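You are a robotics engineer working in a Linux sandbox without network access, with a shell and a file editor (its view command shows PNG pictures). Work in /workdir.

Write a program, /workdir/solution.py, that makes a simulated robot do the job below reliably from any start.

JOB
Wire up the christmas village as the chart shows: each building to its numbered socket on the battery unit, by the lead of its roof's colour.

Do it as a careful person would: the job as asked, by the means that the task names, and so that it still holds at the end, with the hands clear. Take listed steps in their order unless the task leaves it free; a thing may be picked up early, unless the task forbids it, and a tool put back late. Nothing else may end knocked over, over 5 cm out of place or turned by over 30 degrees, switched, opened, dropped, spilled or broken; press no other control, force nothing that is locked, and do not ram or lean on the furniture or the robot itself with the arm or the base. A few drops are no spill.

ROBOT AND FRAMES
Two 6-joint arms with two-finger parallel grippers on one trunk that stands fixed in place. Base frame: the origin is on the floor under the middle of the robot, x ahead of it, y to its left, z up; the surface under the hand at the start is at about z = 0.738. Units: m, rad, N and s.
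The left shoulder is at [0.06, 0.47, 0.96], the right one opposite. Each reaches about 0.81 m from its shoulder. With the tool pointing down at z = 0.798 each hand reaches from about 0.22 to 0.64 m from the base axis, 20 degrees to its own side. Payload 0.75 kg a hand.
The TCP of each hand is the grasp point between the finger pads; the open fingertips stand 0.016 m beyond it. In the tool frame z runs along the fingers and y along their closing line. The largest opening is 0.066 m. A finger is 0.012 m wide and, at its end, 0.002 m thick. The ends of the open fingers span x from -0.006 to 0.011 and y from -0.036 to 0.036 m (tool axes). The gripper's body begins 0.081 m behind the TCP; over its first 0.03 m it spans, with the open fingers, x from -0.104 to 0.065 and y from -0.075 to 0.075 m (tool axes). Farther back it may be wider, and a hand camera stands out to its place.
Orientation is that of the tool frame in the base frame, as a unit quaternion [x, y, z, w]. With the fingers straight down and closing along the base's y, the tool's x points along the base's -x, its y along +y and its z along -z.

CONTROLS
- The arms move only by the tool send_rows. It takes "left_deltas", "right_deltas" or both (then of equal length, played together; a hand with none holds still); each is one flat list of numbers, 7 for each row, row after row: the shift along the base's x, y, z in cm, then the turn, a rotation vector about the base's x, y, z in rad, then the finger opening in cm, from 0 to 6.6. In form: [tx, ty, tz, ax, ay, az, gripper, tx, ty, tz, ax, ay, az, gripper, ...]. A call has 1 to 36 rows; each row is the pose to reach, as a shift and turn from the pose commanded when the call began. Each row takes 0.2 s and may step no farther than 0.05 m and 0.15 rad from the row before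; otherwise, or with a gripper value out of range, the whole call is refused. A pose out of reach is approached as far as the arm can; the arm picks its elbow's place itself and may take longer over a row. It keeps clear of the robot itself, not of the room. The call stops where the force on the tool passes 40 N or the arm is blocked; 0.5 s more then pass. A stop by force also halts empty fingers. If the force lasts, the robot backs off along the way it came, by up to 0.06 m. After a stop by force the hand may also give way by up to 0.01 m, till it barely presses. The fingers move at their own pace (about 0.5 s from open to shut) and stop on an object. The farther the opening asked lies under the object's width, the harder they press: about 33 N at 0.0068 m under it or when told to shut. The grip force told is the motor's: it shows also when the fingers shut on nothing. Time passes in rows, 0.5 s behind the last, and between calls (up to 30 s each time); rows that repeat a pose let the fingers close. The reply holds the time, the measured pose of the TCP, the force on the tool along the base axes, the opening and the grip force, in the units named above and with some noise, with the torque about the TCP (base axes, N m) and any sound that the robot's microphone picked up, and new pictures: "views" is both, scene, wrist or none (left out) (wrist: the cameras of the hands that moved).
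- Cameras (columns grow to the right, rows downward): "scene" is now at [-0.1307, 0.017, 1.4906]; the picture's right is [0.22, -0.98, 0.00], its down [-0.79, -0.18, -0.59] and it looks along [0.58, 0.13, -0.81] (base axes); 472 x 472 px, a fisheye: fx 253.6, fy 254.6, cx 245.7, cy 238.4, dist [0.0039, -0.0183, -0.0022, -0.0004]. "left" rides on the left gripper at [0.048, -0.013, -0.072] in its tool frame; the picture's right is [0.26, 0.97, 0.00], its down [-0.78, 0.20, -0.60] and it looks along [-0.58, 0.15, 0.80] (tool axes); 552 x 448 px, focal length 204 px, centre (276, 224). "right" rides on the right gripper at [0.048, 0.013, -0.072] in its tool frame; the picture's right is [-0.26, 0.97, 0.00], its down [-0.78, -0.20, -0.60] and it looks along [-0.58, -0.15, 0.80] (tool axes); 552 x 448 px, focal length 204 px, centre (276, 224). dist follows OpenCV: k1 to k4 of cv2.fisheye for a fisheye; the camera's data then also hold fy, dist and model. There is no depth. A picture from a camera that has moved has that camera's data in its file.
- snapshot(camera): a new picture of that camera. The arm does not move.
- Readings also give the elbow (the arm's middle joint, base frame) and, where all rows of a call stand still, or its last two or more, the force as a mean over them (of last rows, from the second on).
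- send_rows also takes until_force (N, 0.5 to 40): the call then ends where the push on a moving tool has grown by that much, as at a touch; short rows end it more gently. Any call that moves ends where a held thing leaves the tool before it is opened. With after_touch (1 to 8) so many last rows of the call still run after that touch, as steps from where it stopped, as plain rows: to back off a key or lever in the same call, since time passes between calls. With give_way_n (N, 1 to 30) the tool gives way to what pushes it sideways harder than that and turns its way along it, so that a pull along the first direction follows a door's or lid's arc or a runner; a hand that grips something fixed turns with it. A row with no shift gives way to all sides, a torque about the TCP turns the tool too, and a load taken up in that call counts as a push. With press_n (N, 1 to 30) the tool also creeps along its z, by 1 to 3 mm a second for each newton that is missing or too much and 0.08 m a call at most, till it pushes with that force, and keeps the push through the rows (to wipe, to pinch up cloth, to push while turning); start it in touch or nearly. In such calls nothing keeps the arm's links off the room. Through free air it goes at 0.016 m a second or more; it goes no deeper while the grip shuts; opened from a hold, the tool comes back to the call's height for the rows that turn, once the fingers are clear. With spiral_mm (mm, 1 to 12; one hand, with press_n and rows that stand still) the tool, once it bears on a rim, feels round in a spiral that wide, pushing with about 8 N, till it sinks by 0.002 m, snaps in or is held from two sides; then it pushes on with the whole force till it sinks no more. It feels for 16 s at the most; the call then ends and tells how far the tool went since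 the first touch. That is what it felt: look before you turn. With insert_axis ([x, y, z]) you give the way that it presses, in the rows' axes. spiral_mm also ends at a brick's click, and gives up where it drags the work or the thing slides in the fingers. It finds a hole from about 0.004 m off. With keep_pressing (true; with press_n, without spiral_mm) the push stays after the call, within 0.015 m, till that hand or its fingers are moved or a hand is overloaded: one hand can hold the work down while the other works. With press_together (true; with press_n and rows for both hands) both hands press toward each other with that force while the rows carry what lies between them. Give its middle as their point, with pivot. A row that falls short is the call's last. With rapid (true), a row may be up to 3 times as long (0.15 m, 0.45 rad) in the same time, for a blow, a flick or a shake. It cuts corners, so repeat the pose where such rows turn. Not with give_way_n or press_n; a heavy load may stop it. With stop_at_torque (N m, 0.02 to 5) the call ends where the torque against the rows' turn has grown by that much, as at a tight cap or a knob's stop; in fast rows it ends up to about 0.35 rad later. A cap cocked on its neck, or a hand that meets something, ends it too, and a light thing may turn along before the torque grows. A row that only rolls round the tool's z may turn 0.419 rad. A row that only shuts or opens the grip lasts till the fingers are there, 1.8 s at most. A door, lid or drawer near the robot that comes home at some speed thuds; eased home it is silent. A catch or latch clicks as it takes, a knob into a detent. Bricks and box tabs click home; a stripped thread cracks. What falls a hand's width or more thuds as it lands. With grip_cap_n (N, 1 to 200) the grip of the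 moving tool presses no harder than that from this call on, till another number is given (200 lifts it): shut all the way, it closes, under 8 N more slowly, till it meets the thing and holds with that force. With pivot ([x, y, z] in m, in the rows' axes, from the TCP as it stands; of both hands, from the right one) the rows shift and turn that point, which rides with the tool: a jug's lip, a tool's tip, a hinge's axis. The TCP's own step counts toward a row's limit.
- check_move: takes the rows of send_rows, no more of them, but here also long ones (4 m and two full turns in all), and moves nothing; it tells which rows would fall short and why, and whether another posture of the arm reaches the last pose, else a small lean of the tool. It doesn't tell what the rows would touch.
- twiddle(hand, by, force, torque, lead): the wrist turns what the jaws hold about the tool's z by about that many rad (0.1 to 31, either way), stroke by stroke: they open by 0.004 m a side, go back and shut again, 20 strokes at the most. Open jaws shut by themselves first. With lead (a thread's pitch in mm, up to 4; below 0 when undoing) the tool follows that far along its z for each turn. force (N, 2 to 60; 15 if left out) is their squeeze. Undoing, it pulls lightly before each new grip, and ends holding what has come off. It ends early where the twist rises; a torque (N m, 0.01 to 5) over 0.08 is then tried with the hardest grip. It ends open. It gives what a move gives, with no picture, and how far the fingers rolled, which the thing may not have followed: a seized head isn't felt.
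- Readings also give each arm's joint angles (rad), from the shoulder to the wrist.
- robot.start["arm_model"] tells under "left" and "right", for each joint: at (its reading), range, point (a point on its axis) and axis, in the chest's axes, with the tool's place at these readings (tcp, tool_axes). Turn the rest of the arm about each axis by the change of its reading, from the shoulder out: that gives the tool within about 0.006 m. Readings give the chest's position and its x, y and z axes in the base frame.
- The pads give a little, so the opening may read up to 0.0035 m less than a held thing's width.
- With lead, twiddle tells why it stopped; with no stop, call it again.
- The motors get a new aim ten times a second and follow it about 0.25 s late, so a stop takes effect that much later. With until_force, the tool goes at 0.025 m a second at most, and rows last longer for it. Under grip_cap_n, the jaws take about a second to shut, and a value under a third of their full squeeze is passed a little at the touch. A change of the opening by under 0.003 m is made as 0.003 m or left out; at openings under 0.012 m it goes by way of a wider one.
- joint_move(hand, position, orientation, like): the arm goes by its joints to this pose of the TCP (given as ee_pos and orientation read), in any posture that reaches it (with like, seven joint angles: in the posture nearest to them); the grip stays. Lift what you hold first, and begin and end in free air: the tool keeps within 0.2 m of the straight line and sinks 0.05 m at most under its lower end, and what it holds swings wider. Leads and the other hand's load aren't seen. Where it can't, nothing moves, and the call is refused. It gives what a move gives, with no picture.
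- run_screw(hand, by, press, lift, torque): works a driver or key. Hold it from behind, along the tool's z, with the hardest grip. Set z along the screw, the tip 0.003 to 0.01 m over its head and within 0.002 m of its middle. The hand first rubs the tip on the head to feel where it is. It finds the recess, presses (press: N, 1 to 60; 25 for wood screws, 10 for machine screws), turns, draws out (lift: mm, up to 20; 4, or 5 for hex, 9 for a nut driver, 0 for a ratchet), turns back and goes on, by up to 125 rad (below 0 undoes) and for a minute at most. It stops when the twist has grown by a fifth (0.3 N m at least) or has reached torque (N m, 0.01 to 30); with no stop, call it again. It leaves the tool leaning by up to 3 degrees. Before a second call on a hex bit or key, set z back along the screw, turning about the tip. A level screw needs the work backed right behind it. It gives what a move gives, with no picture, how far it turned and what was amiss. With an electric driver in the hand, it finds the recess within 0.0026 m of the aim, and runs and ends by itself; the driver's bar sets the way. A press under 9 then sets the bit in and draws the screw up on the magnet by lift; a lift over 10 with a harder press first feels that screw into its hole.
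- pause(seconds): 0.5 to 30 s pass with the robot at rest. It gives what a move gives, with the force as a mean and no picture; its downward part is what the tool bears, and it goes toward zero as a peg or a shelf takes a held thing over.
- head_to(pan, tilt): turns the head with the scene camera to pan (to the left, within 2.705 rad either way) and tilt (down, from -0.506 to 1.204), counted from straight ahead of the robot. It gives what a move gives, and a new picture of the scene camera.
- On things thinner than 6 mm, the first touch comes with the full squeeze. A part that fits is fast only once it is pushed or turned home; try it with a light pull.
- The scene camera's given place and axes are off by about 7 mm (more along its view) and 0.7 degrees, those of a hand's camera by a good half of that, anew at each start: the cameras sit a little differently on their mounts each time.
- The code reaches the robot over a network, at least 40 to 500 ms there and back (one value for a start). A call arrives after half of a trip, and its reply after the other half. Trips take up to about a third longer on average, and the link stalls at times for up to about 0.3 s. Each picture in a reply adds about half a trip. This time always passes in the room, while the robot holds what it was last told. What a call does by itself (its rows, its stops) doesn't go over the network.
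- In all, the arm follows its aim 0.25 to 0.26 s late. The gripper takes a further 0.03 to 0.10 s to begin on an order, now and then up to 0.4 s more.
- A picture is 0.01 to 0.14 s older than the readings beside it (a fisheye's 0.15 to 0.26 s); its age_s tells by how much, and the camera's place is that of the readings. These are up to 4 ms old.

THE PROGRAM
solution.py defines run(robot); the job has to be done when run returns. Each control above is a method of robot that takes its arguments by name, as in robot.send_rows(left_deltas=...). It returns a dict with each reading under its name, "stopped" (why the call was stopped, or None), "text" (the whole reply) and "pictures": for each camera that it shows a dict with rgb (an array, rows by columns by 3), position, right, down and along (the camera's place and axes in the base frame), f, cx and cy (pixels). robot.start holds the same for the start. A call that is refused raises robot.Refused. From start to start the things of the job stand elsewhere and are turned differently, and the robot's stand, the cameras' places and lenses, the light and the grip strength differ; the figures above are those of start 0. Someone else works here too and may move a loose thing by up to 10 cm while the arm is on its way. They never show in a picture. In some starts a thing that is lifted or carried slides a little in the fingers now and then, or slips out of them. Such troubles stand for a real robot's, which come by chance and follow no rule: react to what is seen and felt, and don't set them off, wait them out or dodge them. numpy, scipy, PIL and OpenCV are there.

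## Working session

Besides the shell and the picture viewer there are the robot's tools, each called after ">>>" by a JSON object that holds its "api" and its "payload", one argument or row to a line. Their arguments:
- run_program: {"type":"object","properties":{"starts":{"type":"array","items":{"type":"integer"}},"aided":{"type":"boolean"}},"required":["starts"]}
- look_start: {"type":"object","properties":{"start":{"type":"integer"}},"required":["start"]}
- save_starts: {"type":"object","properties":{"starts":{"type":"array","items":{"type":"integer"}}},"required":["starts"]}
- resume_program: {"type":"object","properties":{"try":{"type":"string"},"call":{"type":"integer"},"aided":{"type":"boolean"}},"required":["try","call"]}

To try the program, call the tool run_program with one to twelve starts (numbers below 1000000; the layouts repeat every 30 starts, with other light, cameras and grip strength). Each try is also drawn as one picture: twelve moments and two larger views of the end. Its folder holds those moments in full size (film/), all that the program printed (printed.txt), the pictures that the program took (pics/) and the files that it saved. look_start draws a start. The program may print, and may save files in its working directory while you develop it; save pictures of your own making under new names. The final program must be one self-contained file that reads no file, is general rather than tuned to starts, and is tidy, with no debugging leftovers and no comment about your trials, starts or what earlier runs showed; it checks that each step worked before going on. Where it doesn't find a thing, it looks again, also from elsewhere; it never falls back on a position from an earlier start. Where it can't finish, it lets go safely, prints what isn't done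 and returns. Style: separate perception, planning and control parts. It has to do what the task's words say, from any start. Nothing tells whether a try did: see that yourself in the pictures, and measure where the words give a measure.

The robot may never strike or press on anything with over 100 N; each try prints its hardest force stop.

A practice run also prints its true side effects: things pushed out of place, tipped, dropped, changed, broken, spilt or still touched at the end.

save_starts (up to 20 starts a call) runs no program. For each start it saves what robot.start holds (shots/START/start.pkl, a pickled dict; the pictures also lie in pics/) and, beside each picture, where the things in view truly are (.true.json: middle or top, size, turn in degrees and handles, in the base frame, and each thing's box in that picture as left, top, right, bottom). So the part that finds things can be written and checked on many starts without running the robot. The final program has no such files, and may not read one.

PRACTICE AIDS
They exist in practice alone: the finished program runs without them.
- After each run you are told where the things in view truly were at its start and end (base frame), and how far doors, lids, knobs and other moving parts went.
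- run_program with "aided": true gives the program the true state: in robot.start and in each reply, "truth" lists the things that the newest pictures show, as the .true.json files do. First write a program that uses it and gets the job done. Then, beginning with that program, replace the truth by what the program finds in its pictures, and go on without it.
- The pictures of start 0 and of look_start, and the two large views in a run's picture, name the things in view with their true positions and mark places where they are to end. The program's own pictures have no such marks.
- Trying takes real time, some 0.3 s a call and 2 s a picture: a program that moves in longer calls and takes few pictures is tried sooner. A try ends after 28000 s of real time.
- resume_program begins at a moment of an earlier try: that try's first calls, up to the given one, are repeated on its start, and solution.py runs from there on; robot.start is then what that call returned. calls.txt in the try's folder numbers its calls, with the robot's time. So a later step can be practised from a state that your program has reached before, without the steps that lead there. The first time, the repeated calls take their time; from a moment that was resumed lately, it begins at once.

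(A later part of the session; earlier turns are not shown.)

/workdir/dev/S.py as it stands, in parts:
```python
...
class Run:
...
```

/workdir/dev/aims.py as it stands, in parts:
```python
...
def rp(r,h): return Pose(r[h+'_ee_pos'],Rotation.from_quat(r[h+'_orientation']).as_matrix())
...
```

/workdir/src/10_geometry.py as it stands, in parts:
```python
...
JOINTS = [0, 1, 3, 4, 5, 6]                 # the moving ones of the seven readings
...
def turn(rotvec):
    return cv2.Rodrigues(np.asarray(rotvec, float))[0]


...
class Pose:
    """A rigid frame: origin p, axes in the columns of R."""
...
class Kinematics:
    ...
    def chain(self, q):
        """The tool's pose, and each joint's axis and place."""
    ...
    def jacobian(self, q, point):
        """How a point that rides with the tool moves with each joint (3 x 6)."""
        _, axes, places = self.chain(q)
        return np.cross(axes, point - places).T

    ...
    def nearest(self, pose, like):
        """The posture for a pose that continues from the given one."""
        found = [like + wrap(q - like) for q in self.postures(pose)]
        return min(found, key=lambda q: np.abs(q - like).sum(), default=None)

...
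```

```bash
cd /workdir && cat src/30_cameras.py src/32_unit.py src/33_buildings.py
```

```text
# ----------------------------------------------------------------------------
# Perception: pictures and calibration
# ----------------------------------------------------------------------------

def tint(rgb):
    """Colours on a scale on which a change of hue counts for more than light and shade."""
    level = np.log(rgb + 15)
    return level - 0.55 * level.mean(-1, keepdims=True)


def hue(rgb):
    red, green, blue = np.moveaxis(np.asarray(rgb), -1, 0)
    return np.arctan2(np.sqrt(3) * (green - blue), 2 * red - green - blue)


def colour_name(ratio):
    """The lead colour that is nearest in hue to a colour, given in shares of white."""
    return min(COLOURS, key=lambda name: abs(wrap(hue(ratio) - hue(COLOURS[name]))))


def coloured(ratio, name):
    """Which of these colours, given in shares of white, are of a lead's colour."""
    return ((abs(wrap(hue(ratio) - hue(COLOURS[name]))) < np.radians(25 if name in ("green", "purple") else 12))
            & (np.ptp(ratio, axis=-1) > 0.5 * np.ptp(COLOURS[name])))


class Calibration:
    """How far an arm's joints and its camera's mount are off from what is read."""
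    SPREAD = np.array([0.03, 0.015, 0.015, 0.06, 0.06, 0.06] + [0.004] * 3 + [0.007] * 3)

    def __init__(self, kinematics):
        self.kinematics = kinematics
        self.values = np.zeros(12)
        self.white = np.full(3, 200.0)

    @property
    def offsets(self):
        return self.values[:6]

    @property
    def mount(self):
        return Pose(self.values[6:9], turn(self.values[9:]))

    def true(self, angles, read):
        """Where a frame on the hand is that is read so at these joint readings."""
        forward = self.kinematics.forward
        return forward(angles + self.offsets) * forward(angles).inverse() * read


class Lens:
    def __init__(self, picture):
        self.size = np.array(picture["rgb"].shape[1::-1])
        self.focal = np.array([picture["f"], picture.get("fy", picture["f"])])
        self.centre = np.array([picture["cx"], picture["cy"]]) - 0.5
        self.fisheye = picture["dist"] if picture.get("model") == "fisheye" else None

    def pixels(self, local):
        if self.fisheye is None:
            return self.centre + self.focal * local[..., :2] / np.maximum(local[..., 2:], 1e-3)
        off = np.maximum(np.linalg.norm(local[..., :2], axis=-1, keepdims=True), 1e-9)
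        angle = np.arctan2(off, local[..., 2:])
        bent = angle * np.polyval([*self.fisheye[::-1], 1], angle**2)
        return self.centre + self.focal * local[..., :2] * bent / off

    def free_of_fingers(self, mount, opening, margin=0.002):
        """A mask of the pixels that the fingers leave free."""
        mask = np.ones(self.size[::-1], np.uint8)
        for side in (1, -1):
            sections = finger_sections(opening, side) + margin * np.array([1, -1, 1, -side, side])
            for k in range(len(sections) - 1):
                local = mount.to_local(outline_points(sections[k:k + 2], 0.01))
                pixels = self.pixels(local[local[:, 2] > 0.003])
                cv2.fillConvexPoly(mask, cv2.convexHull(pixels.astype(np.int32)), 0)
        return mask


def camera_pose(picture):
    axes = np.column_stack([picture["right"], picture["down"], picture["along"]])
    return Pose(picture["position"], Rotation.from_matrix(axes).as_matrix())


class View:
    """A picture and where it was taken from; a hand's view follows that hand's calibration."""

    def __init__(self, picture, calibration=None, angles=None, free=None):
        self.rgb = picture["rgb"].astype(np.float32)
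        self.lens = Lens(picture)
        self.read = camera_pose(picture)
        self.calibration, self.angles = calibration, angles
        self.free = np.ones(self.rgb.shape[:2], np.uint8) if free is None else free

    @property
    def camera(self):
        if self.calibration is None:
            return self.read
        return self.calibration.true(self.angles, self.read) * self.calibration.mount

    @property
    def white(self):
        return self.calibration.white

    @cached_property
    def tint(self):
        return tint(self.rgb)

    def shows(self, points):
        return sample(self.free, self.pixels(points).reshape(1, -1, 2), cv2.BORDER_CONSTANT).all()

    def pixels(self, points):
        return self.lens.pixels(self.camera.to_local(points))


def sample(image, pixels, border=cv2.BORDER_REPLICATE):
    """The image's values at a two-dimensional array of pixels."""
    return cv2.remap(image, np.clip(pixels, -9, 9999).astype(np.float32), None, cv2.INTER_LINEAR, borderMode=border)


class Patch:
    """A view laid flat onto a plane: rows run along the plane's x, columns along its y."""

    def __init__(self, view, plane, half_x, half_y, cell):
        self.plane, self.cell = plane, cell
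        self.middle = np.round(np.array([half_x, half_y]) / cell).astype(int)
        self.points = self.place(np.moveaxis(np.indices(2 * self.middle + 1), 0, -1))
        pixels = view.pixels(self.points)
        self.rgb = sample(view.rgb, pixels)
        self.seen = sample(view.free, pixels, cv2.BORDER_CONSTANT) > 0

    def place(self, cells):
        return self.plane.p + (np.asarray(cells) - self.middle) * self.cell @ self.plane.R[:, :2].T

    def cells(self, points):
        return self.plane.to_local(points)[..., :2] / self.cell + self.middle

    def stencil(self, radius, yaw=0.0):
        """The x and y of a square of cells about its middle, in axes turned by yaw."""
        n = int(np.ceil(radius / self.cell))
        x, y = np.mgrid[-n:n + 1, -n:n + 1] * self.cell
        return x * np.cos(yaw) + y * np.sin(yaw), y * np.cos(yaw) - x * np.sin(yaw)


def likeness(image, pattern):
    """The normalised correlation of a pattern with an image, at each of the image's cells."""
    padded = np.pad(image, [(n // 2, n // 2) for n in pattern.shape], mode="edge")
    return cv2.matchTemplate(padded.astype(np.float32), pattern.astype(np.float32), cv2.TM_CCOEFF_NORMED)


def mean_over(image, shape):
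    """The image's mean over a shape that is laid on each cell."""
    return cv2.filter2D(image.astype(np.float32), -1, (shape / shape.sum()).astype(np.float32),
                        borderType=cv2.BORDER_REPLICATE)


def peaks(score, least, apart):
    """The cells of the local maxima, best first."""
    highest = cv2.dilate(score, np.ones((2 * apart + 1,) * 2, np.uint8))
    cells = np.argwhere((score >= highest) & (score > least))
    return cells[np.argsort(-score[tuple(cells.T)])]


@dataclass
class Sighting:
    """Where a view shows some named marks that lie at one height over the table."""
    view: View
    names: list
    height: float
    places: np.ndarray

    def __post_init__(self):
        self.pixels = self.view.pixels(self.places)


def adjust(sightings, table):
    """Fit calibrations, table height and marks to all sightings; the calibrations are updated.

    Returns the table's height, the marks' places by name, and each sighting's misfit in pixels.
    """
    calibrations = list(dict.fromkeys(s.view.calibration for s in sightings))
    marks = {name: np.r_[place[:2], s.height] for s in sightings for name, place in zip(s.names, s.places)}
    rows = [[list(marks).index(name) for name in s.names] for s in sightings]
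    first, count = np.array(list(marks.values())), 12 * len(calibrations)

    def apply(x):
        for calibration, values in zip(calibrations, x[:count].reshape(-1, 12)):
            calibration.values = values * Calibration.SPREAD
        return first + np.c_[x[count + 1:].reshape(-1, 2) * 0.01, np.full(len(first), table + x[count] * 0.01)]

    def misfits(x):
        places = apply(x)
        return [(s.view.pixels(places[row]) - s.pixels).ravel() for s, row in zip(sightings, rows)]

    start = np.concatenate([c.values / Calibration.SPREAD for c in calibrations] + [np.zeros(1 + 2 * len(first))])
    best = least_squares(lambda x: np.concatenate(misfits(x) + [x[:count + 1]]), start,
                         loss="soft_l1", f_scale=1.0, xtol=1e-5, ftol=1e-5).x
    return (table + best[count] * 0.01, dict(zip(marks, apply(best))),
            np.array([np.sqrt(np.mean(m**2)) for m in misfits(best)]))
# ----------------------------------------------------------------------------
# Perception: the battery unit
# ----------------------------------------------------------------------------

def find_unit_roughly(view, table):
    """The dark green box with white marks, in a view of the whole table."""
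    patch = Patch(view, Pose([0.45, 0, table + UNIT_HEIGHT]), 0.4, 0.6, 0.004)
    red, green, _ = np.moveaxis(patch.rgb, -1, 0)
    greenish = np.clip((green - red) / (green + red + 20), -0.15, 0.1)
    pale = patch.rgb.min(-1)
    ground = cv2.morphologyEx(pale, cv2.MORPH_OPEN, np.ones((7, 7), np.uint8))
    marked = (pale - ground) / (pale + ground + 20)
    best = (0.2, None)
    for yaw in np.radians(np.arange(-88, 92, 4)):
        x, y = patch.stencil(0.16, yaw)
        inside = (abs(x + 0.005) < 0.04) & (abs(y) < 0.125)
        around = (abs(x + 0.012) < 0.07) & (abs(y) < 0.15) & ~inside
        marks = (abs(x + 0.014) < 0.024) & (abs(y) < 0.11) & (np.cos(2 * np.pi * y / SOCKET_PITCH) < -0.3)
        score = (mean_over(greenish, inside) - mean_over(greenish, around)
                 + mean_over(marked, marks) - mean_over(marked, inside & ~marks))
        if score.max() > best[0]:
            best = (score.max(), Pose.level(patch.place(np.unravel_index(score.argmax(), score.shape)), yaw))
    return best[1]


def find_rings(patch):
    """The places of the white rings round empty sockets."""
    radius = np.hypot(*patch.stencil(RING_RADIUS + 0.003))
    ring = cv2.GaussianBlur(((radius > HOLE_RADIUS) & (radius < RING_RADIUS)).astype(np.float32), (0, 0), 1)
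    pale = patch.rgb.min(-1)
    contrast = mean_over(pale, ring) / (mean_over(pale, radius < HOLE_RADIUS) + 5)
    score = likeness(pale, ring) * patch.seen * (contrast > 1.15)
    return patch.place(peaks(score, 0.55, int(0.012 / patch.cell))[:20])


def white_middle(view, frame, half_x, half_y):
    """The middle of the white mark that lies in a window, or None if it isn't wholly there."""
    patch = Patch(view, frame, half_x, half_y, 0.0004)
    pale = patch.rgb.min(-1)
    rim = np.ones(pale.shape, bool)
    rim[2:-2, 2:-2] = False
    terms = np.dstack([*np.indices(pale.shape), np.ones(pale.shape)])
    lift = pale - terms @ np.linalg.lstsq(terms[rim], pale[rim], rcond=None)[0]
    top = np.percentile(lift, 97)
    weight = np.clip(lift / max(top, 1) - 0.35, 0, 0.3)
    if top < 20 or not patch.seen.all() or weight[rim].mean() > 0.004:
        return None
    return np.tensordot(weight / weight.sum(), patch.points, 2)


def sight_unit(view, rough):
    """The rings and digits of the whole, empty battery unit, looked for about a rough pose."""
    rings = find_rings(Patch(view, rough, 0.12, 0.22, 0.001))
    for ends in combinations(rings, 2):
        first, last = sorted(ends, key=lambda p: -rough.to_local(p)[1])
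        scale = np.linalg.norm(first - last) / ((SOCKETS - 1) * SOCKET_PITCH)
        gaps = np.linalg.norm(np.linspace(first, last, SOCKETS)[:, None] - rings, axis=-1)
        if not 0.8 < scale < 1.25 or gaps.min(1).max() > 0.006:
            continue
        yaw = yaw_of(first - last) - np.pi / 2
        found = {}
        for number, ring in enumerate(rings[gaps.argmin(1)], 1):
            digit = ring + heading(yaw) * DIGIT_OFFSET * scale
            found["ring", number] = white_middle(view, Pose.level(ring, yaw), 0.0125 * scale, 0.014 * scale)
            found["digit", number] = white_middle(view, Pose.level(digit, yaw), 0.0145 * scale, 0.015 * scale)
        found = {name: place for name, place in found.items() if place is not None}
        if len(found) >= SOCKETS:
            return Sighting(view, list(found), UNIT_HEIGHT, np.array(list(found.values())))
    return None


def unit_from_marks(marks):
    rings = np.array([marks["ring", number] for number in range(1, SOCKETS + 1)])
    return Pose.level(rings.mean(0), yaw_of(socket_places()[:, 1] @ rings) - np.pi / 2)
# ----------------------------------------------------------------------------
# Perception: the buildings and the chart
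# ----------------------------------------------------------------------------

def find_holes(patch):
    """The places of small, round, dark holes in something white, the clearest first."""
    x, y = patch.stencil(0.009)
    radius, bearing = np.hypot(x, y), np.arctan2(y, x)
    pale, bright = patch.rgb.min(-1), patch.rgb.max(-1)
    rim = (radius > HOLE_RADIUS + 0.002) & (radius < 0.008)
    sectors = np.array([mean_over(pale, rim & (np.cos(bearing - a) > 0.9)) for a in np.arange(8) * np.pi / 4])
    score = (sectors.min(0) - mean_over(bright, radius < HOLE_RADIUS - 0.0013)) / (mean_over(bright, rim) + 25)
    return patch.place(peaks(score * (mean_over(patch.seen, rim) > 0.99), 0.15, int(0.012 / patch.cell)))


def dark_middle(view, place):
    """The middle of the hole that lies about this place."""
    for _ in range(2):
        patch = Patch(view, Pose(place), 0.006, 0.006, 0.0002)
        grey, radius = patch.rgb.mean(-1), np.linalg.norm(patch.points - place, axis=-1)
        light, dark = np.median(grey[(radius > 0.0055) & (radius < 0.0075)]), np.percentile(grey, 5)
        weight = np.clip((light - grey) / max(light - dark, 1) - 0.3, 0, 0.3) * (radius < 0.0055) + 1e-9
        place = np.tensordot(weight / weight.sum(), patch.points, 2)
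    return place


def base_yaw(view, hole):
    """The turn of a building, from the edges of the part of its base that lies before the house."""
    patch = Patch(view, Pose(hole), 0.08, 0.08, 0.001)
    pale = cv2.GaussianBlur(cv2.morphologyEx(patch.rgb.min(-1), cv2.MORPH_CLOSE,
                                             cv2.getStructuringElement(cv2.MORPH_ELLIPSE, (9, 9))), (0, 0), 1.5)
    slopes = np.dstack(np.gradient(pale)) * patch.seen[..., None]

    def outline(yaw):
        x, y, _ = np.moveaxis(Pose.level(hole, yaw).to_local(patch.points), -1, 0)
        along, across = slopes @ heading(yaw)[:2], slopes @ heading(yaw + np.pi / 2)[:2]
        edges = [(along, -x, abs(y) < 0.04, 0.026), (-across, y, abs(x + 0.003) < 0.024, 0.044),
                 (across, -y, abs(x + 0.003) < 0.024, 0.044)]
        return sum(np.convolve(np.histogram(out[part], 24, (least, least + 0.024), weights=rise[part])[0],
                               [1, 2, 1]).max() for rise, out, part, least in edges)

    return max(np.radians(np.arange(-44, 45, 2)), key=outline)


@dataclass
class BuildingSeen:
    view: View
    frame: Pose
    white: np.ndarray
    colour: str


def find_buildings(view, middle, half_x, half_y):
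    """The buildings about a place on the bases' level: a hole in a white base, a roof behind it."""
    found = []
    for hole in find_holes(Patch(view, Pose(middle), half_x, half_y, 0.001)):
        around = Patch(view, Pose(hole), 0.014, 0.014, 0.001)
        white = np.median(around.rgb, (0, 1))
        plain = np.abs(around.rgb - white).max(-1) < 0.15 * white.max()
        if (plain & around.seen).mean() < 0.72 or white.min() < 0.55 * white.max():
            continue
        hole = dark_middle(view, hole)
        frame = Pose.level(hole, base_yaw(view, hole))
        slope = Patch(view, frame * Pose([0.044, 0, 0.064], turn([0, -np.pi / 4, 0])), 0.005, 0.034, 0.001)
        shares = {name: np.mean(coloured(slope.rgb / white, name) & slope.seen) for name in COLOURS}
        if slope.seen.mean() > 0.7 and max(shares.values()) > 0.12:
            found.append(BuildingSeen(view, frame, white, max(shares, key=shares.get)))
    return found


def read_chart(view, middle):
    """The colours of the chart's rows from socket 1 down, read off the drawn plugs and roofs, or None."""
    patch = Patch(view, Pose(middle, turn([0, -CHART_SLOPE, 0])), 0.24, 0.4, 0.002)
    paper = cv2.morphologyEx(patch.rgb, cv2.MORPH_CLOSE, np.ones((17, 17), np.uint8)) + 1
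    ratio, pale = cv2.blur(patch.rgb / paper, (9, 3)), paper / view.white
    spots = peaks(np.ptp(ratio, axis=-1) * patch.seen * (pale.min(-1) > 0.75 * pale.max(-1)), 0.12, 7)[:60]
    readings = Counter()
    for top, bottom in product(spots, spots):
        height, slant = top - bottom
        gaps = np.linalg.norm((np.linspace(top, bottom, SOCKETS)[:, None] - spots) * [1, 0.5], axis=-1)
        if 55 < height < 130 and abs(slant) < 0.35 * height and gaps.min(1).max() < 3.5:
            readings[tuple(colour_name(ratio[tuple(spot)]) for spot in spots[gaps.argmin(1)])] += 1
    return next((list(colours) for colours, count in readings.most_common()
                 if count > 1 and set(colours) == set(COLOURS)), None)
```

```bash
cd /workdir && ls runs | tail -20; for s in 5 6 8; do echo == $s; grep -E "INSERT|press|HOME|SETBACK|TROUBLE" runs/021_start$s/notes.txt | cut -c1-140; done; du -sh runs; df -h . | tail -1
```

```text
016_start16
016_start23
016_start26
017_start0
017_start1
017_start2
017_start3
018_start0
019_start0
019_start1
020_start0
020_start1
020_start3
020_start5
020_start6
020_start8
021_start0
021_start5
021_start6
021_start8
== 5
[119 None] INSERT red lead at the building [0.5601 0.3774 0.7633] 18 0.37640542334813243
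[274 None] SETBACK red lead at the building no luck
[304 None] INSERT blue lead at the battery unit [0.4871 0.0871 0.7813] -10 1.1660669399088255
[355 None] SETBACK blue lead at the battery unit tilted [15]
[384 None] INSERT orange lead at the battery unit [ 0.432  -0.1052  0.7813] -16 0.1336211580550929
[500 801.0]   press 7 [-2.8 -2.3 -4.8]
[501 802.1]   press 10 [-3.1 -2.5 -5.2]
[502 803.3]   press 13 [-3.  -2.6 -9.5]
[503 804.4]   HOME True 13 9.3
[526 None] INSERT purple lead at the building [ 0.6325 -0.3586  0.7633] -20 0.8499780947018559
[607 948.8]   press 7 [-3.5  1.7 -4.8]
[608 950.0]   press 10 [-3.8  1.8 -5.2]
[609 951.1]   press 13 [-3.8  2.  -5.8]
[610 952.3]   press 16 [-4.6  2.2 -7.4]
[611 953.5]   press 19 [ -6.    2.5 -10. ]
[612 954.6]   press 22 [ -8.6   3.2 -14.4]
[613 955.8]   press 25 [ -8.3   3.3 -14.6]
[614 956.9]   press 28 [ -8.2   3.3 -14.8]
[615 957.9] TROUBLE stopped in row 3 (right hand): the force on the tool passed its limit at 43 N (the readings are from after the stop); th
[615 957.9] SETBACK purple lead at the building the right arm did not arrive: stopped in row 3 (right hand): the force on the tool passed it
[617 963.5] TROUBLE stopped in row 10 (right hand): the held thing left the tool; the commanded pose is now the measured one [-2.7, -1.0, 0.
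== 6
[16 32.7] TROUBLE right hand out of reach, approached as far as the arm can [-1.2, -1.7, 0.0]
[119 None] INSERT red lead at the building [0.5821 0.362  0.7465] 24 1.973828303142969
[153 None] SETBACK red lead at the building tilted [13]
[181 None] INSERT blue lead at the battery unit [0.4637 0.09   0.7645] -6 0.6371965202033185
[326 622.4]   press 7 [-3.1  4.4 -4.6]
[327 623.7]   press 10 [-3.   4.4 -4.8]
[328 625.1]   press 13 [-3.2  4.4 -5. ]
[329 626.4]   press 16 [-3.4  4.7 -5.3]
[330 627.7]   press 19 [-5.   4.9 -7. ]
[331 629.1]   press 22 [ -9.4   6.1 -13.4]
[332 630.4]   press 25 [ -9.4   6.3 -13.4]
[333 631.8]   press 28 [ -9.3   6.2 -13.4]
[334 633.0] TROUBLE stopped in row 3 (left hand): the force on the tool passed its limit at 42 N (the readings are from after the stop); the
[334 633.0] SETBACK blue lead at the battery unit the left arm did not arrive: stopped in row 3 (left hand): the force on the tool passed it
[338 644.2] TROUBLE stopped in row 6 (left hand): the force on the tool passed its limit at 40 N (the readings are from after the stop); the
== 8
[61 134.9] TROUBLE left hand out of reach, approached as far as the arm can [0.5, -0.6, 1.1]
[116 None] INSERT red lead at the building [0.5604 0.3301 0.7585] 20 0.8404435273710211
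[297 None] SETBACK red lead at the building no luck
[326 None] INSERT blue lead at the battery unit [0.4138 0.0683 0.7765] -2 0.01096622711232151
[443 818.0]   press 7 [-2.3  4.3 -4.6]
[444 819.3]   press 10 [-2.3  4.2 -4.6]
[445 820.6]   press 13 [-2.5  4.6 -5. ]
[446 821.9]   press 16 [-2.5  4.9 -5.2]
[447 823.2]   press 19 [-3.6  4.8 -6.4]
[448 824.5]   press 22 [-4.1  5.  -7.4]
[449 825.8]   press 25 [ -5.6   5.2 -10. ]
[450 827.1]   press 28 [ -8.8   5.9 -15.4]
[451 828.4]   press 31 [ -8.8   6.1 -15.6]
[452 829.9]   HOME False 31 15.7
[453 None] SETBACK blue lead at the battery unit the plug did not go home
[457 841.5] TROUBLE stopped in row 4 (left hand): the force on the tool passed its limit at 42 N (the readings are from after the stop); the
3.7G	runs
/dev/vda        252G  5.7G   76G   7% /
```

View /workdir/start0/pics/000_scene.png

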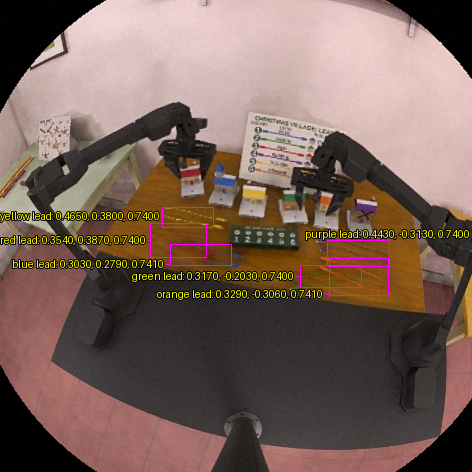

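```bash
cd /workdir && grep -h -E "HOME" runs/02[01]_*/notes.txt runs/01[789]_*/notes.txt -H | cut -c1-120; cat > dev/t.py <<'E'
from S import *
for name,rng,col in (('021_start5',range(497,505),'orange'),('021_start5',range(603,616),'purple'),('021_start6',range(323,334),'blue'),('021_start8',range(440,453),'blue')):
    R=Run(name);print(name,col)
    for i in rng:
        n,k,r=R.log[i]
        if 'left_ee_pos' not in r: continue
        h='left' if 'left_deltas' in k else 'right'
        p=np.array(r[h+'_ee_pos'])
        T=[t for t in r.get('truth') or [] if t['name']==col+' plug' and np.linalg.norm(t['centre']-p)<.05]
        print(i,np.round(p*1e3,1),r.get(h+'_mean force'),r[h+'_torque'],r[h+'_grip_width'],r[h+'_finger_force'],[(np.round(np.array(t['centre'])*1e3,1).tolist(),t['tilt']) for t in T])
    print(T)
E
cd dev && python3 t.py
```

```text
runs/020_start1/notes.txt:[184 369.4]   HOME True 7 8.3
runs/020_start3/notes.txt:[189 346.9]   HOME True 10 7.9
runs/021_start5/notes.txt:[503 804.4]   HOME True 13 9.3
runs/021_start8/notes.txt:[452 829.9]   HOME False 31 15.7
021_start5 orange
497 [422.  -90.6 814.8] [-0.61, -1.99, -4.52] [-0.09, 0.08, -0.08] 0.0099 30.9 [([436.0, -109.0, 802.0], 0)]
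498 [421.  -90.2 812.4] [-3.38, -4.31, 10.9] [-0.09, -0.01, -0.04] 0.0099 31.0 [([435.0, -109.0, 800.0], 1)]
499 [420.8 -90.  812.3] [1.17, 1.17, 10.49] [-0.03, -0.05, 0.0] 0.0099 30.6 [([435.0, -109.0, 800.0], 1)]
500 [420.7 -90.1 812.1] [2.26, 1.01, 11.49] [0.02, -0.2, 0.06] 0.0099 30.7 [([435.0, -109.0, 800.0], 1)]
501 [420.5 -90.2 811.6] [2.87, 2.45, 13.48] [0.03, -0.2, -0.03] 0.0099 30.6 [([434.0, -109.0, 800.0], 1)]
502 [420.5 -90.2 807.3] [5.93, 5.11, 14.48] [0.16, -0.2, 0.05] 0.0099 31.2 [([435.0, -109.0, 795.0], 1)]
503 [420.6 -90.3 807.5] [2.09, 0.71, 3.45] [0.13, -0.1, 0.06] 0.0099 30.7 [([435.0, -109.0, 795.0], 1)]
[{'name': 'orange plug', 'centre': [0.435, -0.109, 0.795], 'size': [0.012, 0.012, 0.046], 'yaw': 74.0, 'tilt': 1, 'foot_top_z': [0.772, 0.818]}]
021_start5 purple
603 [ 625.2 -338.4  793.3] [4.23, 0.81, 7.96] [0.0, -0.26, -0.01] 0.0102 31.1 [([636.0, -358.0, 782.0], 0)]
604 [ 624.8 -338.3  793. ] [4.14, 0.71, 10.59] [0.01, -0.28, -0.01] 0.0102 30.7 [([636.0, -358.0, 782.0], 1)]
605 [ 624.9 -338.4  793. ] [3.25, 0.07, 10.22] [-0.03, -0.24, 0.03] 0.0102 31.1 [([636.0, -358.0, 782.0], 1)]
606 [ 624.9 -338.4  792.9] [3.09, 0.97, 10.57] [0.0, -0.16, 0.0] 0.0102 31.4 [([636.0, -358.0, 782.0], 1)]
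607 [ 624.9 -338.5  792.6] [1.02, 1.51, 12.35] [0.01, -0.05, 0.0] 0.0102 30.5 [([635.0, -358.0, 782.0], 1)]
608 [ 624.7 -338.2  792.1] [4.87, 1.22, 14.7] [-0.02, -0.32, 0.02] 0.0102 31.2 [([635.0, -358.0, 782.0], 1)]
609 [ 624.6 -338.   791.5] [4.92, 1.83, 17.11] [0.04, -0.23, 0.04] 0.0102 30.3 [([635.0, -358.0, 781.0], 2)]
610 [ 623.7 -337.8  789.8] [8.04, 2.11, 18.95] [0.07, -0.32, 0.11] 0.0102 31.3 [([635.0, -357.0, 780.0], 4)]
611 [ 622.5 -337.4  787.2] [9.82, 3.0, 21.05] [0.07, -0.26, 0.07] 0.0111 32.8 [([634.0, -357.0, 780.0], 6)]
612 [ 620.1 -336.7  782.8] [12.6, 2.62, 22.44] [0.11, -0.4, 0.11] 0.0102 30.8 [([634.0, -357.0, 780.0], 6)]
613 [ 620.2 -336.6  782.5] [14.34, 2.23, 29.19] [0.11, -0.44, -0.02] 0.0102 30.5 [([634.0, -357.0, 780.0], 6)]
614 [ 620.3 -336.6  782.3] [14.34, 3.52, 35.08] [0.22, -0.43, -0.02] 0.0102 31.1 [([634.0, -357.0, 780.0], 5)]
615 [ 620.  -336.7  783.3] [15.58, 3.77, 38.01] [0.06, 0.16, 0.03] 0.0102 30.7 [([635.0, -357.0, 780.0], 5)]
[{'name': 'purple plug', 'centre': [0.635, -0.357, 0.78], 'size': [0.012, 0.012, 0.046], 'yaw': 63.0, 'tilt': 5, 'foot_top_z': [0.757, 0.803]}]
021_start6 blue
323 [453.7  95.6 793.8] [2.32, -2.52, 10.36] [-0.01, -0.16, -0.03] 0.0104 31.3 [([460.0, 94.0, 785.0], 2)]
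324 [453.3  95.6 793.7] [2.54, -1.78, 11.22] [-0.12, -0.23, -0.06] 0.0104 31.4 [([460.0, 94.0, 785.0], 4)]
325 [453.3  95.5 793.6] [0.54, -1.35, 10.15] [-0.05, -0.06, -0.01] 0.0104 31.2 [([460.0, 94.0, 785.0], 4)]
326 [453.2  95.5 793.6] [2.84, -2.56, 12.3] [-0.06, -0.21, 0.07] 0.0104 31.0 [([460.0, 94.0, 785.0], 4)]
327 [453.3  95.4 793.4] [1.52, -2.33, 15.87] [-0.03, -0.12, -0.02] 0.0104 31.2 [([460.0, 94.0, 785.0], 4)]
328 [453.1  95.5 793.2] [3.93, -3.85, 17.9] [-0.09, -0.33, 0.03] 0.0104 30.5 [([460.0, 94.0, 784.0], 4)]
329 [452.8  95.6 792.9] [3.8, -4.71, 19.81] [-0.11, -0.31, 0.0] 0.0104 31.1 [([459.0, 94.0, 784.0], 5)]
330 [451.3  95.7 791.2] [6.73, -6.84, 20.93] [-0.15, -0.26, 0.0] 0.0104 31.3 [([458.0, 94.0, 784.0], 10)]
331 [447.3  96.6 784.9] [9.53, -9.07, 20.94] [-0.26, -0.3, -0.11] 0.0102 30.4 [([458.0, 95.0, 784.0], 10)]
332 [447.3  96.7 784.9] [9.69, -9.23, 27.2] [-0.3, -0.4, 0.0] 0.0102 30.8 [([458.0, 95.0, 784.0], 10)]
333 [447.3  96.7 784.8] [11.26, -11.33, 29.73] [-0.23, -0.34, -0.09] 0.0102 30.7 [([458.0, 95.0, 784.0], 10)]
[{'name': 'blue plug', 'centre': [0.458, 0.095, 0.784], 'size': [0.012, 0.012, 0.046], 'yaw': -89.0, 'tilt': 10, 'foot_top_z': [0.76, 0.807]}]
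021_start8 blue
440 [410.2  87.8 805.7] [3.64, -3.66, 7.54] [0.0, -0.18, -0.01] 0.0101 33.1 [([411.0, 74.0, 795.0], 1)]
441 [410.2  87.8 805.7] [2.93, -3.08, 7.94] [-0.05, -0.13, 0.0] 0.0101 33.3 [([411.0, 74.0, 795.0], 1)]
442 [410.2  87.8 805.6] [1.4, -2.52, 9.62] [-0.03, -0.08, -0.06] 0.0101 33.4 [([411.0, 74.0, 795.0], 1)]
443 [410.2  87.8 805.6] [2.14, -3.53, 11.32] [-0.14, -0.22, -0.01] 0.0101 33.0 [([411.0, 73.0, 795.0], 1)]
444 [410.2  87.8 805.6] [1.94, -3.57, 13.96] [-0.05, -0.22, -0.01] 0.0101 32.3 [([411.0, 73.0, 795.0], 1)]
445 [410.   88.1 805.2] [4.64, -5.79, 15.64] [-0.14, -0.27, 0.01] 0.0101 32.6 [([411.0, 74.0, 795.0], 1)]
446 [409.9  88.3 805. ] [5.37, -7.12, 17.89] [-0.13, -0.31, 0.06] 0.0101 33.2 [([411.0, 74.0, 795.0], 2)]
447 [409.1  88.3 803.9] [6.66, -8.16, 20.48] [-0.17, -0.3, 0.0] 0.0101 32.6 [([410.0, 74.0, 794.0], 4)]
448 [408.6  88.3 802.9] [7.65, -8.97, 24.28] [-0.19, -0.32, 0.07] 0.0101 32.5 [([409.0, 74.0, 793.0], 5)]
449 [407.5  88.6 800.5] [9.14, -10.18, 24.53] [-0.15, -0.35, -0.03] 0.0101 33.5 [([409.0, 74.0, 793.0], 7)]
450 [404.9  89.3 795.3] [10.83, -13.26, 24.45] [-0.16, -0.35, -0.03] 0.0101 33.3 [([409.0, 74.0, 793.0], 7)]
451 [404.8  89.4 795. ] [12.25, -13.05, 31.44] [-0.23, -0.44, 0.07] 0.0101 33.1 [([409.0, 74.0, 793.0], 7)]
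452 [404.7  89.1 794.9] [2.85, -3.04, 3.54] [-0.1, 0.1, 0.0] 0.0101 33.5 [([409.0, 74.0, 793.0], 7)]
[{'name': 'blue plug', 'centre': [0.409, 0.074, 0.793], 'size': [0.012, 0.012, 0.046], 'yaw': 92.0, 'tilt': 7, 'foot_top_z': [0.769, 0.816]}]
```

```bash
cd /workdir && cat > dev/t.py <<'E'
from aims import *
for name,rng,col in (('021_start5',range(497,505),'orange'),('021_start5',range(603,615),'purple'),('021_start6',range(323,334),'blue'),('021_start8',range(440,453),'blue')):
    R=Run(name);print(name,col)
    for i in rng:
        n,k,r=R.log[i]
        if 'left_ee_pos' not in r: continue
        h='left' if 'left_deltas' in k else 'right'
        a=Pose(*r['_aim'][h]);d=np.array(k[h+'_deltas']).reshape(-1,7);a=Pose(a.p+d[-1,:3]/100,turn(d[-1,3:6])@a.R)
        q=np.array(r[h+'_joint angles'])[JOINTS];kin=R.kin[h]
        q2=kin.nearest(rp(r,h),q);qa=kin.nearest(a,q)
        tool,axes,places=kin.chain(q)
        F=np.array(r[h+'_mean force']);T=np.array(r[h+'_torque'])
        tau=kin.jacobian(q,tool.p).T@F+axes@T
        print(i,'lead',np.round((qa-q)*1e3,1),'tau',np.round(tau,2),F)
print(r['text'][:1500])
E
cd dev && python3 t.py
```

```text
021_start5 orange
497 lead [  8.8 -33.1 -17.6 -12.7  -3.2   3.9] tau [-0.57  2.69  1.99  0.73  0.13 -0.03] [-0.61 -1.99 -4.52]
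498 lead [ 4.7  3.9 -3.3  6.4 -8.   0.6] tau [-0.31 -4.62 -0.97 -0.59  1.58 -0.04] [-3.38 -4.31 10.9 ]
499 lead [ 2.7  6.9 12.9 15.1 -5.6  4.6] tau [-0.02 -5.51 -3.25 -1.37  0.58 -0.01] [ 1.17  1.17 10.49]
500 lead [ 2.7 10.4 14.  18.3 -4.3  2.6] tau [-0.44 -6.18 -3.74 -1.71  0.68  0.01] [ 2.26  1.01 11.49]
501 lead [ 2.7 16.  20.3 23.4 -4.3  2.7] tau [-0.24 -7.42 -4.79 -2.    0.62  0.08] [ 2.87  2.45 13.48]
502 lead [ 2.7 18.6 22.7 37.3 -0.   0.7] tau [-0.36 -8.63 -6.41 -2.57  0.16  0.12] [ 5.93  5.11 14.48]
503 lead [ 2.7 -4.8  1.4  2.3  3.4  0.7] tau [-0.48 -2.14 -1.59 -0.69  0.07  0.07] [2.09 0.71 3.45]
021_start5 purple
603 lead [-4.8  9.8 14.5  3.6  0.5  9.5] tau [-0.11 -5.5  -4.31 -0.86  0.22  0.06] [4.23 0.81 7.96]
604 lead [-4.8  9.8 13.5 13.6  2.5  1.5] tau [-0.16 -7.02 -5.15 -1.02  0.38  0.07] [ 4.14  0.71 10.59]
605 lead [-3.8  9.8 15.6  1.4 -2.5  8.5] tau [-0.36 -6.58 -4.61 -0.97  0.47  0.01] [ 3.25  0.07 10.22]
606 lead [-3.8  9.8 15.6  8.6 -2.5  6.5] tau [ 0.14 -6.74 -4.73 -0.93  0.3   0.03] [ 3.09  0.97 10.57]
607 lead [ -4.8  10.7  15.3  25.   -3.  -11.5] tau [ 0.72 -7.38 -4.61 -0.88  0.31  0.02] [ 1.02  1.51 12.35]
608 lead [-4.8 21.4 23.3 20.9 -2.5  0.5] tau [ 0.07 -9.54 -6.82 -1.38  0.52  0.04] [ 4.87  1.22 14.7 ]
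609 lead [-4.8 28.2 33.4 24.  -6.  -8.5] tau [  0.42 -10.91  -7.63  -1.49   0.47   0.05] [ 4.92  1.83 17.11]
610 lead [-4.8 38.9 36.4 35.1 -2.6 -9.5] tau [  0.23 -12.57  -9.37  -1.85   0.48   0.04] [ 8.04  2.11 18.95]
611 lead [-4.8 44.6 45.4 30.9 -4.3 -6.5] tau [  0.45 -14.05 -10.68  -2.04   0.46   0.05] [ 9.82  3.   21.05]
612 lead [-4.8 53.2 52.1 33.5 -3.9  0.5] tau [ -0.1  -15.42 -12.12  -2.3    0.59   0.08] [12.6   2.62 22.44]
613 lead [-3.8 62.7 62.8 40.8 -9.4 -3.5] tau [ -0.68 -19.57 -14.84  -2.7    1.16   0.17] [14.34  2.23 29.19]
614 lead [ -3.8  73.4  72.6  42.3 -12.1  -6.5] tau [  0.04 -23.05 -16.94  -2.99   1.17   0.25] [14.34  3.52 35.08]
021_start6 blue
323 lead [ 3.8  8.9 13.5 10.7 -3.4  1.5] tau [ 0.15 -6.16 -4.35 -1.2   0.46 -0.02] [ 2.32 -2.52 10.36]
324 lead [ 3.8  9.9  8.5 19.7  0.6 -3.5] tau [-0.19 -6.67 -4.55 -1.25  0.63  0.03] [ 2.54 -1.78 11.22]
325 lead [ 3.9  9.9 13.5 12.7 -3.  -3.5] tau [ 0.34 -5.7  -3.56 -0.91  0.47  0.03] [ 0.54 -1.35 10.15]
326 lead [ 1.9 12.6 14.  17.3 -3.7 -3.5] tau [-0.13 -7.31 -5.1  -1.31  0.71  0.08] [ 2.84 -2.56 12.3 ]
327 lead [ 1.9 19.6 23.2 20.3 -5.7 -3.5] tau [ 0.37 -8.98 -5.73 -1.51  0.81  0.  ] [ 1.52 -2.33 15.87]
328 lead [  1.9  27.7  27.4  33.2  -7.7 -10.6] tau [  0.01 -10.65  -7.43  -1.97   1.01   0.07] [ 3.93 -3.85 17.9 ]
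329 lead [ 1.8 35.8 37.6 27.1 -9.8  0.4] tau [  0.43 -11.78  -8.22  -2.16   0.94   0.06] [ 3.8  -4.71 19.81]
330 lead [ -0.1  41.9  39.8  35.1 -10.8  -3.6] tau [  0.16 -12.93  -9.75  -2.51   0.87   0.09] [ 6.73 -6.84 20.93]
331 lead [-3.1 44.8 44.7 40.7 -7.   0.4] tau [  0.07 -13.64 -11.06  -2.85   0.66   0.09] [ 9.53 -9.07 20.94]
332 lead [ -3.2  59.5  56.1  43.6 -14.2   3.4] tau [ -0.04 -17.06 -13.02  -3.28   1.2    0.19] [ 9.69 -9.23 27.2 ]
333 lead [ -3.1  67.5  63.1  47.2 -18.3  -3.7] tau [  0.28 -18.75 -14.6   -3.75   1.12   0.08] [ 11.26 -11.33  29.73]
021_start8 blue
440 lead [-0.5  8.1 12.6 16.2 -3.5  1.5] tau [-0.1  -4.62 -3.87 -1.34  0.13 -0.  ] [ 3.64 -3.66  7.54]
441 lead [-0.5  8.1 12.6 12.2 -3.5  1.5] tau [-0.04 -4.72 -3.7  -1.23  0.18  0.04] [ 2.93 -3.08  7.94]
442 lead [-0.5  6.1 10.6 14.2 -3.5  3.5] tau [ 0.41 -5.33 -3.68 -1.23  0.26 -0.02] [ 1.4  -2.52  9.62]
443 lead [-0.5 10.6 14.8 17.1 -4.1  1.5] tau [ 0.43 -6.54 -4.74 -1.52  0.27  0.1 ] [ 2.14 -3.53 11.32]
444 lead [-0.5 18.2 19.4 24.  -6.1 -0.4] tau [ 0.52 -7.77 -5.35 -1.78  0.5   0.04] [ 1.94 -3.57 13.96]
445 lead [-0.5 25.8 28.  25.9 -8.2 -0.4] tau [ 0.24 -9.21 -7.05 -2.29  0.36  0.12] [ 4.64 -5.79 15.64]
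446 lead [-0.5 33.4 33.6 36.7 -8.2 -3.4] tau [  0.38 -10.59  -8.21  -2.63   0.39   0.14] [ 5.37 -7.12 17.89]
447 lead [-0.5 41.  34.2 46.6 -6.9 -9.4] tau [  0.31 -12.15  -9.47  -3.04   0.44   0.13] [ 6.66 -8.16 20.48]
448 lead [ -1.5  48.6  45.7  43.  -10.2   0.6] tau [  0.13 -14.27 -10.94  -3.46   0.66   0.19] [ 7.65 -8.97 24.28]
449 lead [-0.5 56.2 45.3 53.6 -2.2 -0.4] tau [  0.07 -14.66 -11.63  -3.72   0.56   0.09] [  9.14 -10.18  24.53]
450 lead [-0.5 59.8 51.7 56.2 -3.1 -4.4] tau [  0.47 -15.24 -12.89  -3.98   0.16   0.09] [ 10.83 -13.26  24.45]
451 lead [ -0.5  70.9  65.7  63.2 -18.1  -6.3] tau [ -0.25 -18.91 -15.03  -4.62   0.87   0.21] [ 12.25 -13.05  31.44]
452 lead [-0.5 -4.5  1.7  2.4  4.3 -0.5] tau [-0.04 -2.47 -2.44 -0.64 -0.2   0.07] [ 2.85 -3.04  3.54]
time_s: 829.9
left_ee_pos: [0.4047, 0.0891, 0.7949]
left_orientation: [-0.02, 0.92, -0.009, 0.391]
left_contact_force: [2.2, -1.4, 2.7]
left_mean force: [2.85, -3.04, 3.54]
left_torque: [-0.1, 0.1, 0.0]
left_grip_width: 0.0101
left_finger_force: 33.5
left_joint angles: [1.086, 0.667, 0.0, 1.752, -1.257, 0.731, 2.122]
left_elbow: [0.1678, 0.2641, 1.1592]
right_ee_pos: [0.2972, -0.5006, 1.0497]
right_orientation: [-0.029, 1.0, -0.001, -0.009]
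right_contact_force: [1.5, 0.4, 0.6]
right_mean force: [1.41, 0.06, 0.53]
right_torque: [-0.03, -0.01, -0.05]
right_grip_width: 0.0661
right_finger_force: 0.1
right_joint angles: [-0.124, -0.384, 0.0, 1.991, -0.005, 1.552, -0.182]
right_elbow: [0.003, -0.4631, 1.2601]
left joints allow a turn about the tool's z of: [5.061, -0.873]
chest position: [-0.0, -0.0001, 0.96]
chest axes: [[1.0, 0.0, 0.0], [0.0, 1.0, 0.0001], [0.0, -0.0001, 1.0]]
head pan, tilt: [0.0, 0.901]
```

```bash
cd /workdir && cat > dev/t.py <<'E'
from aims import *
for name in ('021_start5','021_start6','021_start8','021_start0','020_start1','020_start3'):
    R=Run(name);D={'left':[],'right':[]}
    for i,(n,k,r) in enumerate(R.log):
        if n!='send_rows' or r['stopped'] or any('out of reach' in x for x in r): continue
        h='left' if 'left_deltas' in k else 'right'
        if h+'_mean force' not in r: continue
        a=Pose(*r['_aim'][h]);d=np.array(k[h+'_deltas']).reshape(-1,7);a=Pose(a.p+d[-1,:3]/100,turn(d[-1,3:6])@a.R)
        q=np.array(r[h+'_joint angles'])[JOINTS];kin=R.kin[h]
        qa=kin.nearest(a,q)
        if qa is None: continue
        tool,axes,places=kin.chain(q)
        F=np.array(r[h+'_mean force']);T=np.array(r[h+'_torque'])
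        tau=kin.jacobian(q,tool.p).T@F+axes@T
        lev=kin.jacobian(q,tool.p-.1*tool.R[:,2])[2]
        D[h].append((qa-q,tau,lev))
    for h,d in D.items():
        if len(d)<30: continue
        L,T,V=map(np.array,zip(*d));out=[]
        for j in range(6):
            A=np.c_[L[:,j],V[:,j]];x=np.linalg.lstsq(A,-T[:,j],rcond=None)[0]
            out.append(f'{1e3/x[0]:6.1f} sag{-x[1]/x[0]:6.3f} s{np.std(A@x+T[:,j]):.2f}')
        print(name,h[0],len(d),' |'.join(out))
E
cd dev && python3 t.py
```

```text
021_start5 l 207   24.4 sag-0.000 s0.25 |   7.1 sag 0.043 s1.25 |   6.6 sag 0.038 s0.74 |  38.1 sag 0.261 s0.28 |  13.3 sag 0.083 s0.29 |-1868.0 sag-0.000 s0.04
021_start5 r 196   22.7 sag-0.000 s0.35 |   5.5 sag 0.043 s1.48 |   5.3 sag 0.034 s0.80 |  17.7 sag 0.113 s0.27 |  12.0 sag 0.045 s0.32 | 363.7 sag 0.000 s0.04
021_start6 l 184   16.4 sag-0.000 s0.35 |   5.8 sag 0.044 s1.35 |   5.5 sag 0.036 s0.89 |  19.1 sag 0.172 s0.29 |  12.5 sag 0.066 s0.34 | 555.0 sag 0.000 s0.04
021_start8 l 293   18.4 sag-0.000 s0.33 |   5.7 sag 0.042 s1.23 |   5.5 sag 0.039 s0.71 |  18.1 sag 0.147 s0.30 |  14.6 sag 0.086 s0.33 |1018.4 sag 0.000 s0.05
021_start0 l 113   56.0 sag-0.000 s0.29 |  11.7 sag 0.054 s0.98 |  10.0 sag 0.047 s0.57 |  28.8 sag 0.169 s0.27 |  13.2 sag 0.079 s0.41 | 918.0 sag 0.000 s0.04
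021_start0 r 335   18.7 sag-0.000 s0.33 |   5.9 sag 0.043 s1.30 |   5.6 sag 0.035 s0.83 |  19.3 sag 0.160 s0.30 |  11.4 sag 0.087 s0.32 | 405.2 sag-0.000 s0.07
020_start1 l 84   29.8 sag-0.000 s0.28 |   8.4 sag 0.038 s1.21 |   6.8 sag 0.038 s0.59 |  25.3 sag 0.142 s0.23 |  15.0 sag 0.091 s0.36 | 675.1 sag-0.000 s0.04
020_start3 l 91   80.8 sag-0.000 s0.29 |   7.4 sag 0.039 s1.34 |   6.5 sag 0.040 s0.81 |  29.9 sag 0.145 s0.26 |  18.7 sag 0.121 s0.32 |1636.6 sag 0.000 s0.03
```

```bash
cd /workdir && cat > dev/t.py <<'E'
import glob,json
for f in sorted(glob.glob('/workdir/runs/02[01]_*/notes.txt')):
    prev=False
    for l in open(f):
        if 'LANDED' in l: land=l.split('LANDED')[1].strip()
        if 'TRIAL' in l:
            t=json.loads(l.split('TRIAL')[1])
            if t.get('trial',None)==0 or land:
                print(f[14:24],t['end'][:6],t['mode'],t['amount'],t.get('N'),t['ok'],' '.join('('+','.join(f'{v:g}' for v in p[:3])+(f'|{p[3]:.0f}' if len(p)>3 else '')+')' for p in t['trace']))
            land=None
E
cd dev && python3 t.py; cat crop.py; grep -h LANDED ../runs/02[01]_*/notes.txt | cut -d' ' -f3- | tr -s ' ' | paste - - - 
```

```text
020_start1 red le spin 0.06 6 True (0.2,0.6,1.8) (0.3,-0.5,-1.3) (-5.2,5.2,-5|6)
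020_start3 red le none 0 3 False (-0.1,0.3,1.2) (0.4,0.2,-0.6) (-0.2,-0.9,-1|0) (0.3,-1,-2.5|5) (0.8,-0.9,-2.7|6) (0.7,-0.9,-2.7|6) (0.7,-0.9,-2.7|6)
020_start5 red le none 0 3 False (0.2,-0.5,1.9) (-0.8,-0.3,-0.5) (-0.8,-0.2,-0.6|7) (-0.7,-0.3,-0.7|9) (-0.3,-0.1,-0.7|9) (-0.2,-0.1,-0.7|8) (-0.2,-0.1,-0.7|7)
020_start6 red le none 0 9 False (-0.6,0.6,0.8) (-0.2,0.4,-0.1) (0.1,0.4,-0.3|15) (0.6,0.3,-0.6|16) (0.4,0.5,-0.7|16) (0.4,0.5,-0.7|16) (0.4,0.6,-0.7|15)
021_start0 red le force 2 2.5 False (-0.2,-0.4,2.7) (1.1,0.5,0.1) (-2.9,2.1,-1.2|1) (1.8,0.6,-3.3|4) (1.2,0.9,-4|5) (1.2,1.1,-4.1|7) (1.2,0.9,-4.1|7)
021_start0 blue l force 2 6 False (-0.1,0.1,1.7) (0.4,-0.5,0.1) (-2.2,0.1,-0.2|3) (3,-0.2,-0.6|7) (-4.5,1.1,-1.2|4) (3.2,-0.5,-1.9|8) (-2.2,0.9,-1.9|3)
021_start0 orange pos 2 6 False (-0.3,-0.7,2) (-0.1,0.5,-0.8) (-1.6,-0,-1.3|2) (-1,1.1,-4|11) (-1.1,0.9,-4.3|12) (-1.2,0.8,-4.3|11) (-1.2,0.8,-4.4|12)
021_start0 purple force 2 6 True (1.6,1.8,3.2) (0.5,2.4,0.1) (-2.7,-1,-2.1|2) (-1.6,-0.5,-4.6|12)
021_start5 red le pos 2 6 True (-0.6,0.3,1.5) (-0,-1.1,-0.3) (-2.8,0.4,-1.7|2) (-1.1,-0.8,-4.9|10)
021_start5 blue l force 2 2.5 False (-0.5,0.8,1.5) (0.2,-0.1,-0.1) (-2.8,0.7,-0.7|-0) (0.1,-0.7,-1.3|9) (0.7,-0.7,-1.5|5) (-1.1,-0.1,-2.2|0) (0.2,-1,-2.4|6)
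021_start5 orange pos 2 6 True (0.6,-0.3,0) (0.1,0.2,-0.5) (-1,-0.1,-4.2|7) (-1,-0.1,-4.7|10)
021_start5 purple force 2 6 False (-0.4,0.3,1.6) (0.1,0.2,0.1) (-1.8,0.5,-4|9) (-1.8,0.6,-4.5|9) (-1.8,0.7,-4.5|9) (-1.8,0.7,-4.5|10) (-1.8,0.7,-4.5|10)
021_start6 red le force 4 2.5 False (0.6,-0.2,2.2) (1.1,-0.2,-0.1) (-3.4,1.8,-1.2|-0) (1.8,-0.2,-3.6|4) (1.6,0.1,-3.7|6) (1.5,0.2,-3.9|7) (1,0.5,-4.1|6)
021_start6 blue l pos 3.5 2.5 False (0.4,-0.3,3.5) (0.5,0.1,-0.7) (-1.9,0.5,-3|7) (-0.3,0.5,-3.9|6) (-0.5,0.8,-4|4) (-0.6,0.8,-4.1|5) (-0.3,0.8,-4.3|10)
021_start8 red le force 4 2.5 False (0.2,-0.6,2.1) (-1,-0.3,-0.4) (0.5,0.6,-2.5|4) (0.4,0.4,-2.9|5) (-0.6,1.5,-2.9|4) (0.4,-0,-3.2|7) (0.1,0.3,-3.6|8)
021_start8 blue l force 4 2.5 False (0.1,0.1,1.6) (0.6,0.8,-0.3) (-1.1,-0.8,-1.9|4) (-0.8,-0.8,-2.5|7) (-1.7,-0.7,-2.6|1) (-1.4,-1.3,-3.1|6) (-1.9,-1.1,-3.5|7)
from S import *
def crops(name,calls,box=(215,110,345,260),sc=2.3):
    R=Run(name);out=[]
    for c in calls:
        while not R.log[c][2].get('pictures'): c-=1
        p=list(R.log[c][2]['pictures'].values())[0]['rgb']
        if box: p=p[box[1]:box[3],box[0]:box[2]]
        out.append(label(cv2.resize(p,None,fx=sc,fy=sc,interpolation=cv2.INTER_CUBIC),f'{name[-2:]} {c}'))
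    return out
 LANDED [ 6.9 -3.2 1.9] [10.2 -2.9 -0. ]	 LANDED [ 7.6 -1.9 -0.5] [ 6.8 -1.7 -0. ]	 LANDED [ 5.8 0.4 -0.7] [ 4.5 0.4 -0. ]
 LANDED [ 5.7 0.4 -0.6] None	 LANDED [ 5.2 -1.8 -0.6] None	 LANDED [ 7.5 -1. 1.1] [ 9.6 -0.5 -0. ]
 LANDED [ 6.8 -1.2 1.5] [ 9.3 -0.9 -0. ]	 LANDED [ 7.4 -0.2 -0.1] [ 6.4 -0.3 -0. ]	 LANDED [7.3 0.1 1.2] [ 9.2 0. -0. ]
 LANDED [6.9 0.6 2. ] [10.2 1. -0. ]	 LANDED [ 6.9 -0.3 0.1] [ 6.1 0.2 -0. ]	 LANDED [7.5 0.7 0.2] [ 7.3 1.1 -0. ]
 LANDED [8. 0.1 0.8] [ 8.9 -0. -0. ]	 LANDED [ 7.1 -2.7 0.8] [ 8.4 -2.3 -0. ]	 LANDED [ 6.9 0.5 -0.6] [ 5.8 0.3 -0. ]
 LANDED [7. 1.5 0.3] [ 8. 1.4 -0. ]	 LANDED [ 6.7 -2.3 1.2] [ 8.6 -2. -0. ]	 LANDED [ 7.2 0.3 -0.4] [ 6.1 0.4 -0. ]
 LANDED [ 7.7 -0.7 -0.7] [ 6.1 -1. -0. ]	 LANDED [ 6.7 -1.3 0.6] [ 7.1 -1.2 -0. ]	
```

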